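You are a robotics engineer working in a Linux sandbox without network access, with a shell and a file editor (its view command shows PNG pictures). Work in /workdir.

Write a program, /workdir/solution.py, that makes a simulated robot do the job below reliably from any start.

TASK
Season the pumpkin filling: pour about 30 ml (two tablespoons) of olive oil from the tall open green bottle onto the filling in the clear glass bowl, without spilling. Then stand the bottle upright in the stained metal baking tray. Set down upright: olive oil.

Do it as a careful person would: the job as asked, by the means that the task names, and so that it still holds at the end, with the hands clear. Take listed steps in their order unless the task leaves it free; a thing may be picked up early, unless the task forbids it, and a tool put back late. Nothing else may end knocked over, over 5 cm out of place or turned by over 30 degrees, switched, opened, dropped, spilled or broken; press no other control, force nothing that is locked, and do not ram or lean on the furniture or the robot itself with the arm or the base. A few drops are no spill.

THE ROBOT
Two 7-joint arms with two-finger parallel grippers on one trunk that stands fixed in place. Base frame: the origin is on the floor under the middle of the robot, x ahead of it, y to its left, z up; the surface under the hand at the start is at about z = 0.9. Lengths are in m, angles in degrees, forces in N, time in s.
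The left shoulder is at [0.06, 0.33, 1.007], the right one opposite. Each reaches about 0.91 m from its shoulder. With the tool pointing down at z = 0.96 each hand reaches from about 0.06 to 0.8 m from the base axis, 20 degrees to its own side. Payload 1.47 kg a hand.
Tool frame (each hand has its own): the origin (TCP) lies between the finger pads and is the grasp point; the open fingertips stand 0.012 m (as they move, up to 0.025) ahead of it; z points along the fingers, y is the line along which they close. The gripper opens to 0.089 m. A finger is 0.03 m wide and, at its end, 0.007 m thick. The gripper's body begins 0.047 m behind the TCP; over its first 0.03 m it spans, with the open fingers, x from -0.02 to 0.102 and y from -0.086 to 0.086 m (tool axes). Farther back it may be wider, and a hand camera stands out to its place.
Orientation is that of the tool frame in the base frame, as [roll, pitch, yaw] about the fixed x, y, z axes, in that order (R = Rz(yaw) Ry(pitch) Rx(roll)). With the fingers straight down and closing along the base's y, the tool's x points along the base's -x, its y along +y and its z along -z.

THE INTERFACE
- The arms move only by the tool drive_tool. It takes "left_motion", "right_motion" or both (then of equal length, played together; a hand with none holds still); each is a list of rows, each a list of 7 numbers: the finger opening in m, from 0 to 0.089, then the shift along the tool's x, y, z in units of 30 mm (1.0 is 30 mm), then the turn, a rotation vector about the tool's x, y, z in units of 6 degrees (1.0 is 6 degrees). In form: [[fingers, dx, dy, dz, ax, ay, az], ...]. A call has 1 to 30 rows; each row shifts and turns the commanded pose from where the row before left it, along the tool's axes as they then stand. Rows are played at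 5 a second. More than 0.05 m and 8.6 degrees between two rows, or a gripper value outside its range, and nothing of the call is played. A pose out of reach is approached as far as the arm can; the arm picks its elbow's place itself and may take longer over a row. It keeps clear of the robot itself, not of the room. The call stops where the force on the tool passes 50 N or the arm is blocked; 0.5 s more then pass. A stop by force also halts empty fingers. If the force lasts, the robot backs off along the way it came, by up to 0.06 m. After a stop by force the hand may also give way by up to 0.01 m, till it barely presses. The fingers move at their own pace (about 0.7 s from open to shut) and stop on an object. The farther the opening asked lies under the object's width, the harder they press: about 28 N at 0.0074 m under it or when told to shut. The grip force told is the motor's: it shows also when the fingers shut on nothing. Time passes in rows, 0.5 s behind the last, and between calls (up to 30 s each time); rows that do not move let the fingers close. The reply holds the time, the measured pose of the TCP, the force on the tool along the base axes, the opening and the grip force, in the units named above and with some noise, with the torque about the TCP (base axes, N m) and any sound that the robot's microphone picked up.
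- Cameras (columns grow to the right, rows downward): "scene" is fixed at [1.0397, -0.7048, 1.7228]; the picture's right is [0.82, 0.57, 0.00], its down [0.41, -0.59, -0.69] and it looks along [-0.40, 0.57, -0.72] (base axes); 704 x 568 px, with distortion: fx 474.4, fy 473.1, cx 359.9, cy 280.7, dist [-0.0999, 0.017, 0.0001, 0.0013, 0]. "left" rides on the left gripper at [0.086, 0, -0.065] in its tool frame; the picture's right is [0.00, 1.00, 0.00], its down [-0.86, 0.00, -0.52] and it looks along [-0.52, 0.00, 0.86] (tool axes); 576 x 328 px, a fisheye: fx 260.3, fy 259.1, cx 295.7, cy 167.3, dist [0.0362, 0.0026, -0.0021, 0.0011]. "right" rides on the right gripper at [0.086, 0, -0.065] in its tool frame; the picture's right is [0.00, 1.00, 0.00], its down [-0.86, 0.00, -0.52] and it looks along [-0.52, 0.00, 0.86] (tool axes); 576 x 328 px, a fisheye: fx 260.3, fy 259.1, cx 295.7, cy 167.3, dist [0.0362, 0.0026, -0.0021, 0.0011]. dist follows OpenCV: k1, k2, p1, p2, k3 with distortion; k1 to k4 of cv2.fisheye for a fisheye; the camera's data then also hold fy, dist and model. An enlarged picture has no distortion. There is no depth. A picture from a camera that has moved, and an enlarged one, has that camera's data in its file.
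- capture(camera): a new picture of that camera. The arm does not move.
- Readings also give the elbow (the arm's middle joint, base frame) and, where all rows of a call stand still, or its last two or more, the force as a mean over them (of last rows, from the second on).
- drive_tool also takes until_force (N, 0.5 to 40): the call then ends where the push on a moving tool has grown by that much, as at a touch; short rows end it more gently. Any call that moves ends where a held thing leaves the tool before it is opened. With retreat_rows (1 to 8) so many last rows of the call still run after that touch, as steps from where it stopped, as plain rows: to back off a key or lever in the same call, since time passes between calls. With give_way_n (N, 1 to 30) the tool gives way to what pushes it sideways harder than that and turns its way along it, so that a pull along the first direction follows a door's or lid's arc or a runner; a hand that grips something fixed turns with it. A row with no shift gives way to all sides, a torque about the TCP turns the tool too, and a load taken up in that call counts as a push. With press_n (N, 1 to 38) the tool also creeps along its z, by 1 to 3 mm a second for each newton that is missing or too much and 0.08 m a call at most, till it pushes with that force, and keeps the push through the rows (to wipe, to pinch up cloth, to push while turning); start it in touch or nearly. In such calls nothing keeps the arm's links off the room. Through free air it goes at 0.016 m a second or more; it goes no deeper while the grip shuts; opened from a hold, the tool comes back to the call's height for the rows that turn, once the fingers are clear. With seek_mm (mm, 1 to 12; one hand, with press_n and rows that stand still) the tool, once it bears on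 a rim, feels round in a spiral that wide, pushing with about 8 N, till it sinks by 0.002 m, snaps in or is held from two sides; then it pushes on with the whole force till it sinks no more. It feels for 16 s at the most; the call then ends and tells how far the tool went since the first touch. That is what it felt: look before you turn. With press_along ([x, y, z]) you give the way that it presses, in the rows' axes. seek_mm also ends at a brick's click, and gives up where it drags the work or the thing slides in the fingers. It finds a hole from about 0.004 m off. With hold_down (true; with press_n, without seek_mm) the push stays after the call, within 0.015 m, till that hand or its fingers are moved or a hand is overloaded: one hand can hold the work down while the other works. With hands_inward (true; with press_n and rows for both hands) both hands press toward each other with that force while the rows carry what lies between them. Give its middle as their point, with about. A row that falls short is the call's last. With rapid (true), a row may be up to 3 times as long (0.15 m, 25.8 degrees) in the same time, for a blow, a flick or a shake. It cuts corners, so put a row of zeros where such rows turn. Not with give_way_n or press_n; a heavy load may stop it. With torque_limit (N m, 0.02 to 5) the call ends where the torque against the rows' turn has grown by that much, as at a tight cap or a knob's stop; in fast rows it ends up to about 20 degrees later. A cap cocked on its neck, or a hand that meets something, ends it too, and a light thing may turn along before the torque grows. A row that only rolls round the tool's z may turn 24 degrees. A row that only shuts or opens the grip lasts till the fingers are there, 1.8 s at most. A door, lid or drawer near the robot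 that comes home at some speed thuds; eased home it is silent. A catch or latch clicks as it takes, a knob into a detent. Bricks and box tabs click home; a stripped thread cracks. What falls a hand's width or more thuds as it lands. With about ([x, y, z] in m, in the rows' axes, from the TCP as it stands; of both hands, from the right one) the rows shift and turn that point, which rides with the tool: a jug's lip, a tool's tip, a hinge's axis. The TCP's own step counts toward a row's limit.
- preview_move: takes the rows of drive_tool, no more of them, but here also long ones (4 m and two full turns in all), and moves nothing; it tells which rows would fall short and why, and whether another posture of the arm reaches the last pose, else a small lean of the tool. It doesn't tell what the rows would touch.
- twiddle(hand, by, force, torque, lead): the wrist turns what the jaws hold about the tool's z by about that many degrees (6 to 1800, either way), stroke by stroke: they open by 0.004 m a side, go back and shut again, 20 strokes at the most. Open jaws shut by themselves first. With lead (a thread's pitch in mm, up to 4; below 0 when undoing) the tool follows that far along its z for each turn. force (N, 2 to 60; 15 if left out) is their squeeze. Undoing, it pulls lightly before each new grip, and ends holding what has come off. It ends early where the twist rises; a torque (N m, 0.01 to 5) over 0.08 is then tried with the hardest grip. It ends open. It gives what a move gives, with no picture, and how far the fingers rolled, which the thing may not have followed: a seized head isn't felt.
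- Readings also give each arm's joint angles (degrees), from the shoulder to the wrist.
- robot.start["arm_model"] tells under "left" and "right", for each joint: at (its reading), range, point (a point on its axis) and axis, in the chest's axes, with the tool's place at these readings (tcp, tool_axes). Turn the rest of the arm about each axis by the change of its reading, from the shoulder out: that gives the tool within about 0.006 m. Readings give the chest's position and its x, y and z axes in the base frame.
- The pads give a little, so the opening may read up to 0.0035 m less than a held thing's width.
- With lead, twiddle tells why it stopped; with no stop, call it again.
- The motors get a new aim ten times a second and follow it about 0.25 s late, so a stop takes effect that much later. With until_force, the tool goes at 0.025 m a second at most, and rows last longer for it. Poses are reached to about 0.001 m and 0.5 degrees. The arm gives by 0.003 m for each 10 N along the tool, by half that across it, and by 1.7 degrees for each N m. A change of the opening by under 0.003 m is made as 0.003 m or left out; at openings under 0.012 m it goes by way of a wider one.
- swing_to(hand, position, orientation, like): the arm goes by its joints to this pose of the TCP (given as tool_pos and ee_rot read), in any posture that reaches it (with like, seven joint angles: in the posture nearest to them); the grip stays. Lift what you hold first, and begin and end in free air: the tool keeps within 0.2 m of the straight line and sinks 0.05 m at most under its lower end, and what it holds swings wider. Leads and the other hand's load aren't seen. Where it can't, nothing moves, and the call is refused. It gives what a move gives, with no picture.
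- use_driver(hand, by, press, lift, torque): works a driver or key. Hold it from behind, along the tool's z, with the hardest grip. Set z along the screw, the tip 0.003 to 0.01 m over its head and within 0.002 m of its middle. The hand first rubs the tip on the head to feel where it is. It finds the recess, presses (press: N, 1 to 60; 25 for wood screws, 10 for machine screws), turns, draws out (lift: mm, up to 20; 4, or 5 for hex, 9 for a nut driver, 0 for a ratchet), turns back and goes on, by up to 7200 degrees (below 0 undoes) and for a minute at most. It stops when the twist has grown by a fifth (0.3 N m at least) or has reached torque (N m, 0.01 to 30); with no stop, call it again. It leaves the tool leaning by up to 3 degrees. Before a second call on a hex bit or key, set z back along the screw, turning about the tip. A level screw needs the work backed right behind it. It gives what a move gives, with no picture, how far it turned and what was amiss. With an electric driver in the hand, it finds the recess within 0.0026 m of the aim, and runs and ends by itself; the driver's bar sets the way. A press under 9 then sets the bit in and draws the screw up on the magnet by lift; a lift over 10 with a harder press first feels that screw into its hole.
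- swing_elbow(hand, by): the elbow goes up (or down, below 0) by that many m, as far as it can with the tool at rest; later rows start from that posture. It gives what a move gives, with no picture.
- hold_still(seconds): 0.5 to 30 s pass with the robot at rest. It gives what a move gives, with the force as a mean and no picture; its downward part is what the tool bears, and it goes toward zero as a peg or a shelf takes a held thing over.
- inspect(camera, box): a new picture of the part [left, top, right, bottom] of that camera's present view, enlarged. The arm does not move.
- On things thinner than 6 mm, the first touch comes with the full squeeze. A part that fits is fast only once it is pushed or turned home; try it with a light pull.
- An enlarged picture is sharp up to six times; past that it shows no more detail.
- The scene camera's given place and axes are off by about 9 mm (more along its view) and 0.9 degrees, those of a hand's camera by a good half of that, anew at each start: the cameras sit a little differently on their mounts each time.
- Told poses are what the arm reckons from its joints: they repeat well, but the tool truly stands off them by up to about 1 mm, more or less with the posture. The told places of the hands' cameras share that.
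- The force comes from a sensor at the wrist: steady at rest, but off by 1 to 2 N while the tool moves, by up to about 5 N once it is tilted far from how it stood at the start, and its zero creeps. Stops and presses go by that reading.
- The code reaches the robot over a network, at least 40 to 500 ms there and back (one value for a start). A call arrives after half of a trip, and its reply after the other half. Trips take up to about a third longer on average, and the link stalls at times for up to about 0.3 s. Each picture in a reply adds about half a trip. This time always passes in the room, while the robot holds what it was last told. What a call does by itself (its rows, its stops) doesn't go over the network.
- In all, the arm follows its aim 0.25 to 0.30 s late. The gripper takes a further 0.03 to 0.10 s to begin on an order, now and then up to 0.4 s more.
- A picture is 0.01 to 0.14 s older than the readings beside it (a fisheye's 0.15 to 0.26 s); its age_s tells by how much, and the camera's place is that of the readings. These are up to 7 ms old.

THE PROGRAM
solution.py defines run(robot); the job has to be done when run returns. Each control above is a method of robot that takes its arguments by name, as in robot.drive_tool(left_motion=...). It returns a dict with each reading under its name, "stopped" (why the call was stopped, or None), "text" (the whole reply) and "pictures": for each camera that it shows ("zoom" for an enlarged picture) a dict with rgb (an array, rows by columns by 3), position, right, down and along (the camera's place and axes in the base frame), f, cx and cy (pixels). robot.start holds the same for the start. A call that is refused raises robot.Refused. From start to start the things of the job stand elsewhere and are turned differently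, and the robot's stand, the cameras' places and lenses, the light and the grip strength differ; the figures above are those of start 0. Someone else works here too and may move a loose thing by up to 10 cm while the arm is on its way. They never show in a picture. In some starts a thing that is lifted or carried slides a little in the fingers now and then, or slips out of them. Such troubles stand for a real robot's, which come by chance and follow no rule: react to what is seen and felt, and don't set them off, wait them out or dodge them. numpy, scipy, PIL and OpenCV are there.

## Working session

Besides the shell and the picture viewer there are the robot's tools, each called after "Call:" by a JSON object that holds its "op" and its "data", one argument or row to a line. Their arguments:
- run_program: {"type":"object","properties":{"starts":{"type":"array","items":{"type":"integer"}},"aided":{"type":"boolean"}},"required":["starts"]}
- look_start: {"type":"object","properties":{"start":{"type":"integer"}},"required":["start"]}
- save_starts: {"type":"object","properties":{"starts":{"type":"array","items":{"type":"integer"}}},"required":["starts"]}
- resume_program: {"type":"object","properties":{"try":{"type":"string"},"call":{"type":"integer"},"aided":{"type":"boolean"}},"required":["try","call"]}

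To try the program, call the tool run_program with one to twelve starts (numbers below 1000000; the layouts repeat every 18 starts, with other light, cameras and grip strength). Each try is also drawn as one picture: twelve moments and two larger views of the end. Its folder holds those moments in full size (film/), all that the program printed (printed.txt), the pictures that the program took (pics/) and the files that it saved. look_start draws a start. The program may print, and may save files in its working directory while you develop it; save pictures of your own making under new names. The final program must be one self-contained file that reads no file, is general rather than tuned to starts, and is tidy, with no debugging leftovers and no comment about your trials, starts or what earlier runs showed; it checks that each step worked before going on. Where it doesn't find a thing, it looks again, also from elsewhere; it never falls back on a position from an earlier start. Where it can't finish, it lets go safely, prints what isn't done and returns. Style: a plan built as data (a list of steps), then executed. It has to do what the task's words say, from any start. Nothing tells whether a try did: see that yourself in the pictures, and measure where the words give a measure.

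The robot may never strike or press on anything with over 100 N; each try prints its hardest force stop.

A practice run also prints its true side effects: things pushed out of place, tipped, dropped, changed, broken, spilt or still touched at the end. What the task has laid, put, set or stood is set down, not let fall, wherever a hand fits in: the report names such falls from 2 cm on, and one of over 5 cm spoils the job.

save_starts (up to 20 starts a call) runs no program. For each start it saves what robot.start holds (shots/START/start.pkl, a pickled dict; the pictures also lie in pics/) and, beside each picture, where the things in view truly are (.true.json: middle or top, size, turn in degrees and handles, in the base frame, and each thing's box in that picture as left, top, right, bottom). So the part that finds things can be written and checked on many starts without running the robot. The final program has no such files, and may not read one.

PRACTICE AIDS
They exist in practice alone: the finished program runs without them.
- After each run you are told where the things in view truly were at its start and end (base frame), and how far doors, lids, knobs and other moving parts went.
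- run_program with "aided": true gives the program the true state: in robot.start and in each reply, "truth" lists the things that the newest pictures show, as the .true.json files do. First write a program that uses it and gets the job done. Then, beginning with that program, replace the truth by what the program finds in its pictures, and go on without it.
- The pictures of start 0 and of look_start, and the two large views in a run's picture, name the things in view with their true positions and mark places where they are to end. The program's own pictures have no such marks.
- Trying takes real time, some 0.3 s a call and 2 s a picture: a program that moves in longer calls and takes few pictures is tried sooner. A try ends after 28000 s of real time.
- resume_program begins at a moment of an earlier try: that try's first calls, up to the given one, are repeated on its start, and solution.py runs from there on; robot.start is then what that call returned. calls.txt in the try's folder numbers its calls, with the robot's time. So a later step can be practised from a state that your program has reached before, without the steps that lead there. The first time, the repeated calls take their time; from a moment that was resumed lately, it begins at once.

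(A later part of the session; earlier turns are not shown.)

View /workdir/runs/037_start547/film.png

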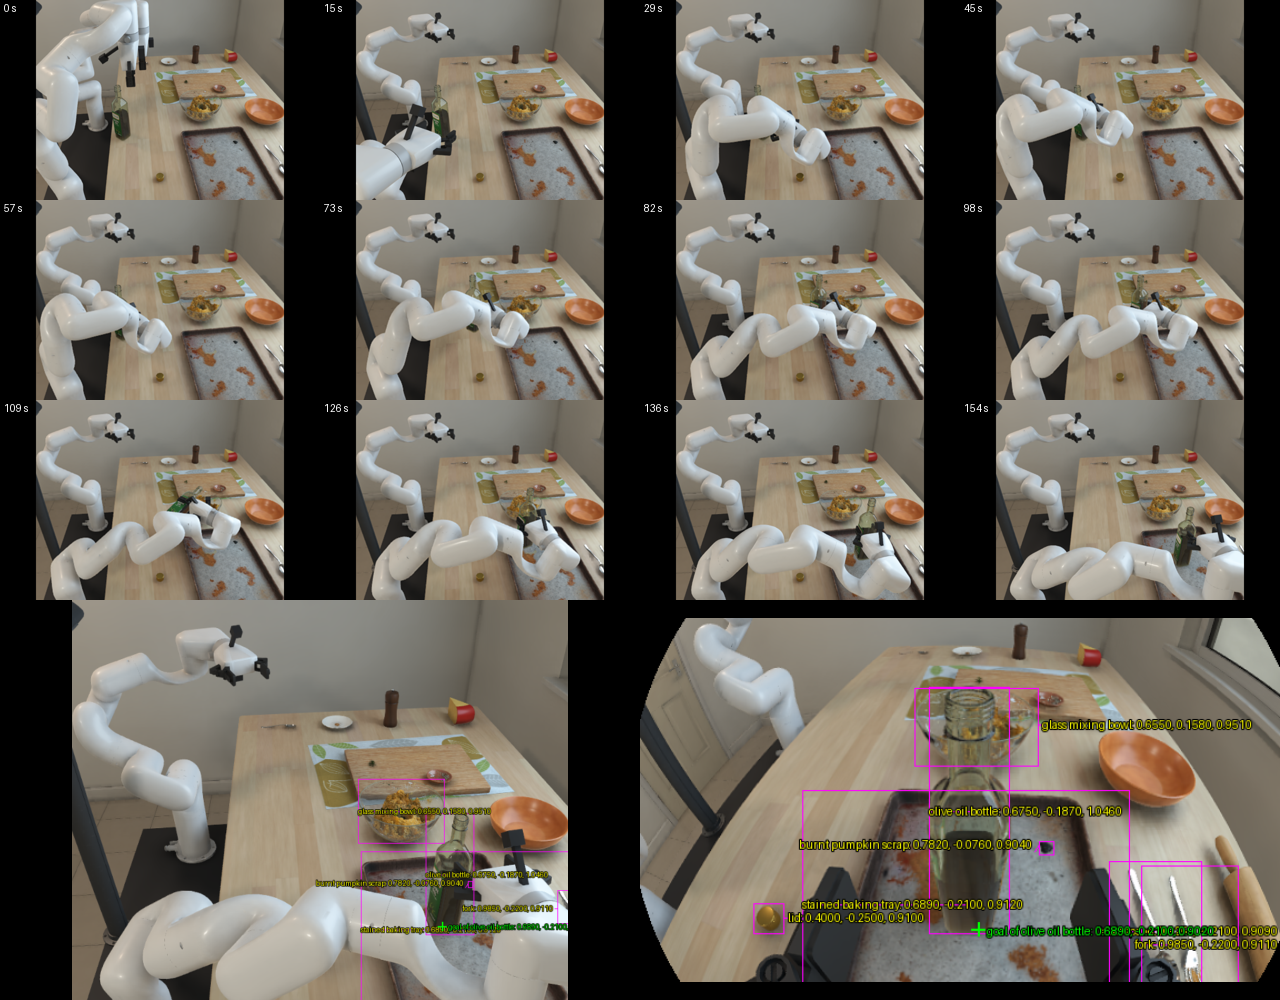

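View /tmp/ends_036.png

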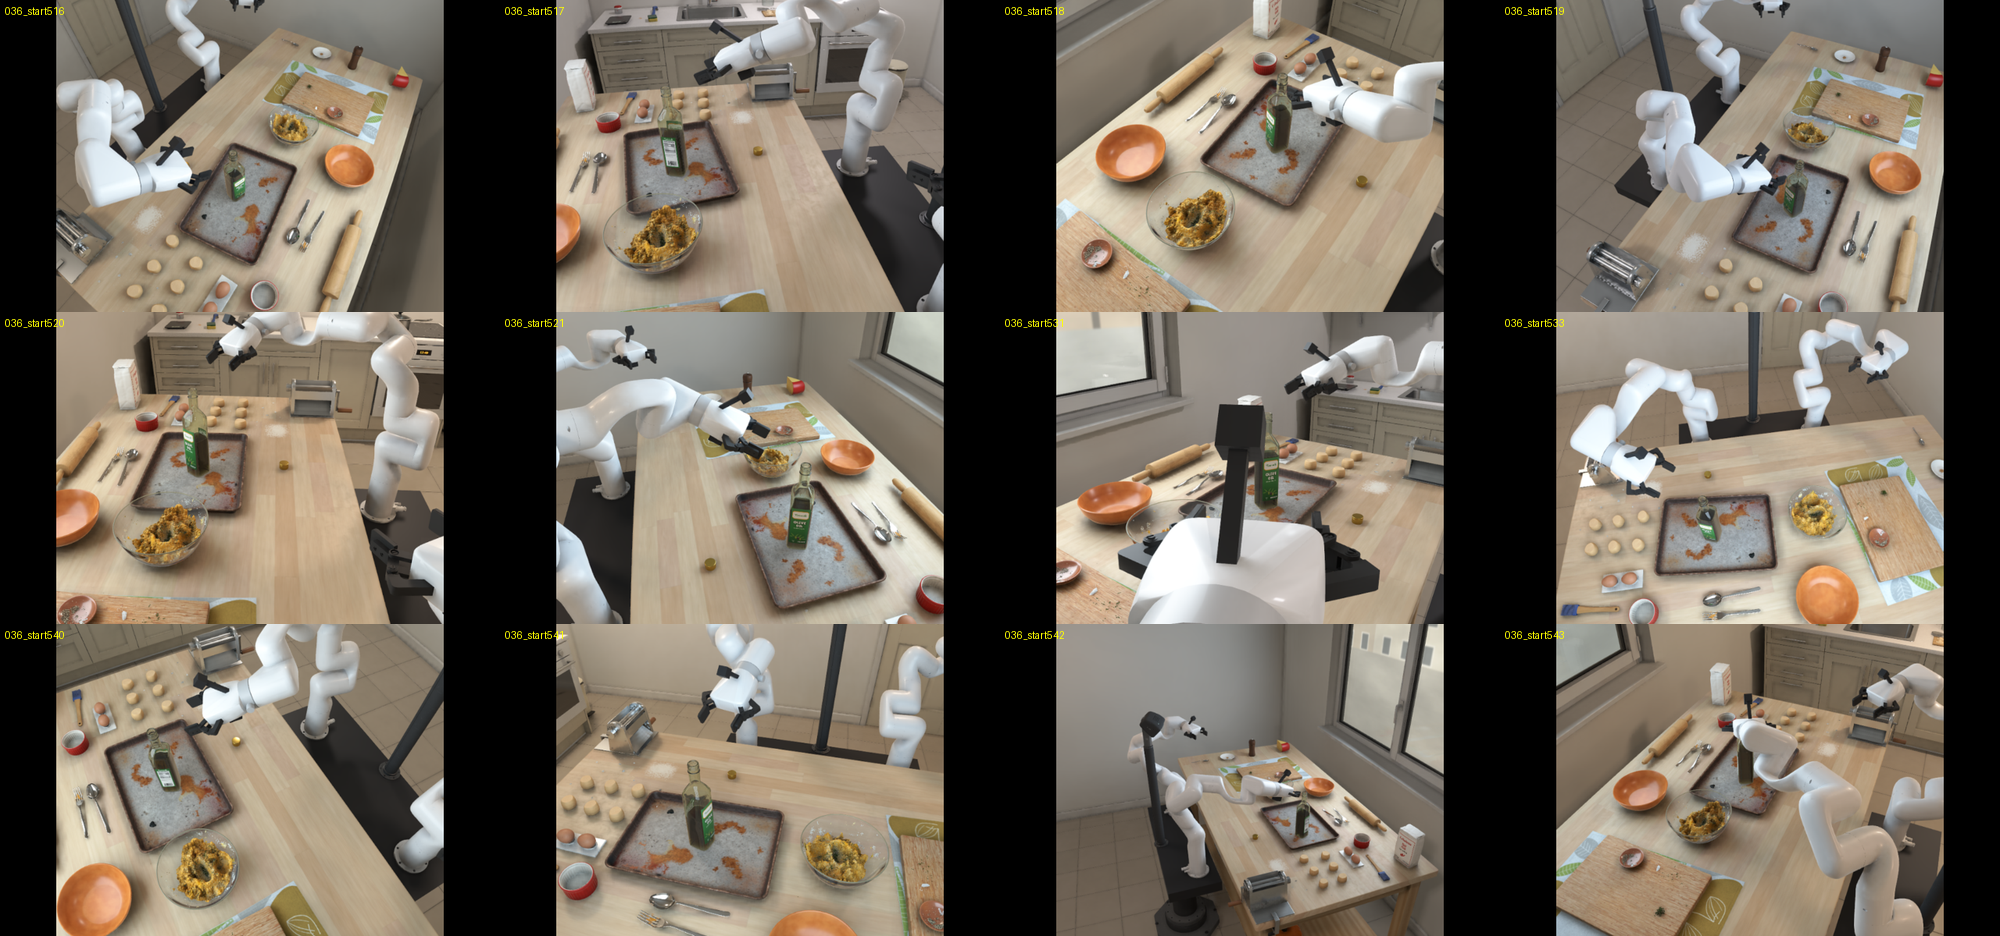

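View /tmp/ends_037.png

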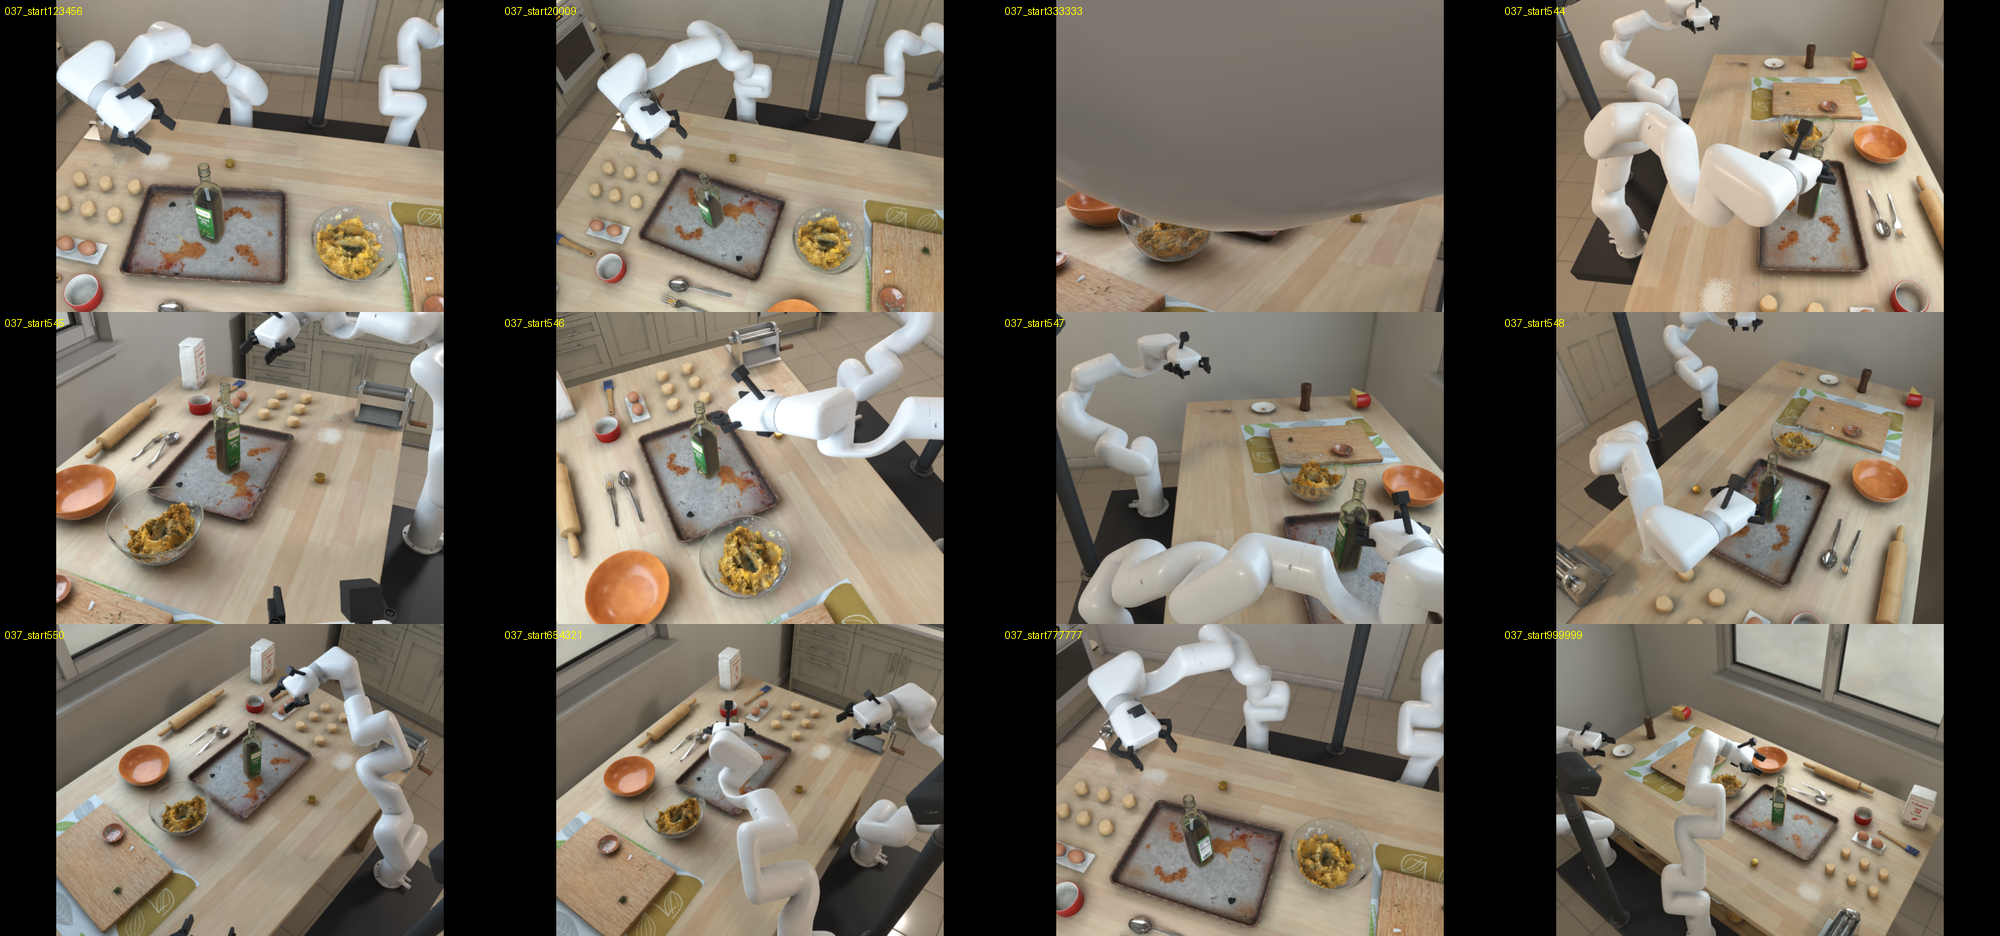

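View /workdir/runs/037_start333333/film.png

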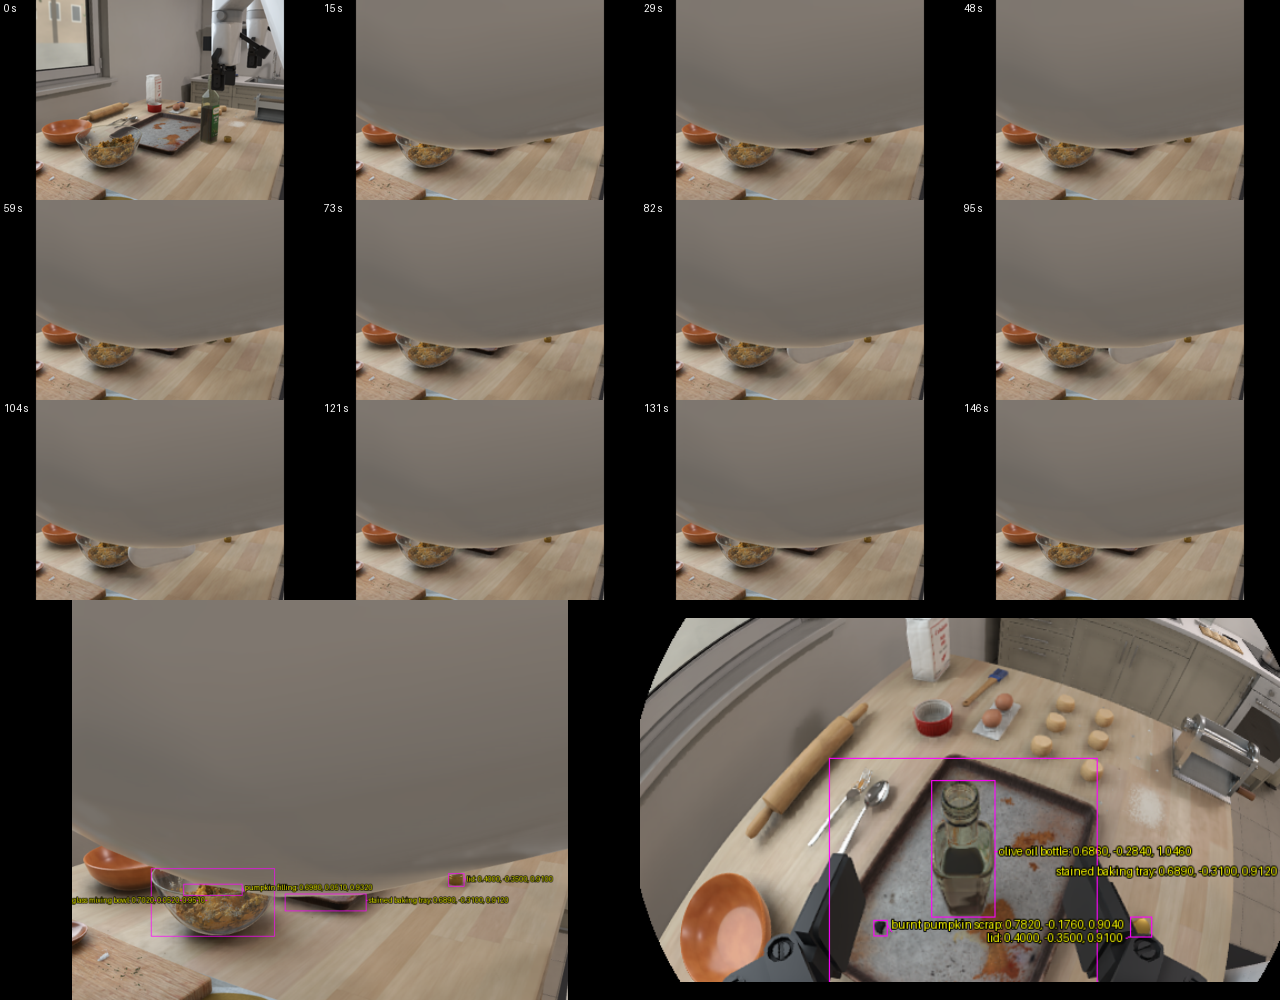

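View /workdir/runs/037_start654321/film.png

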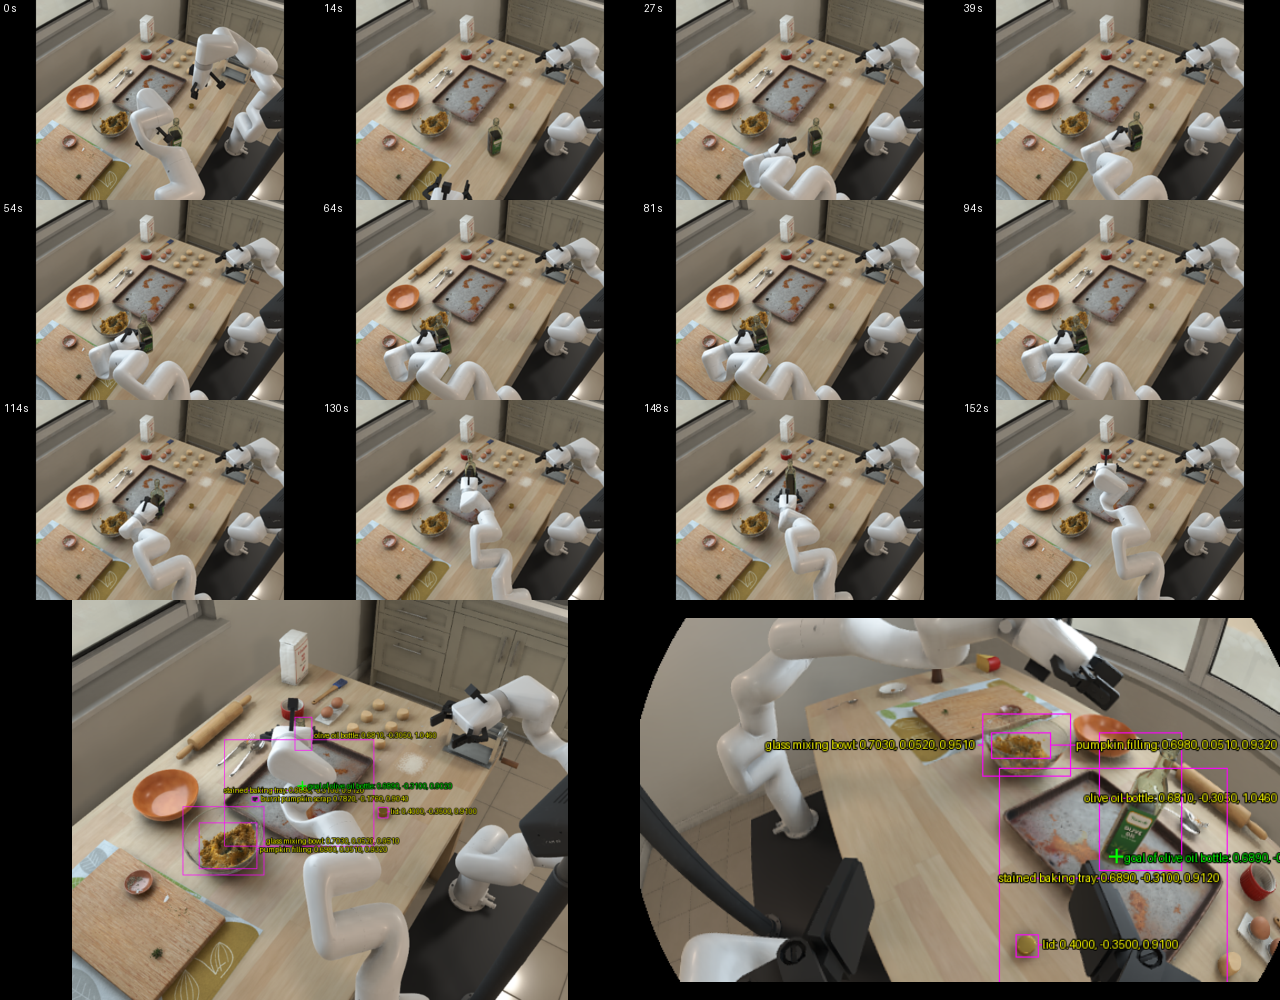

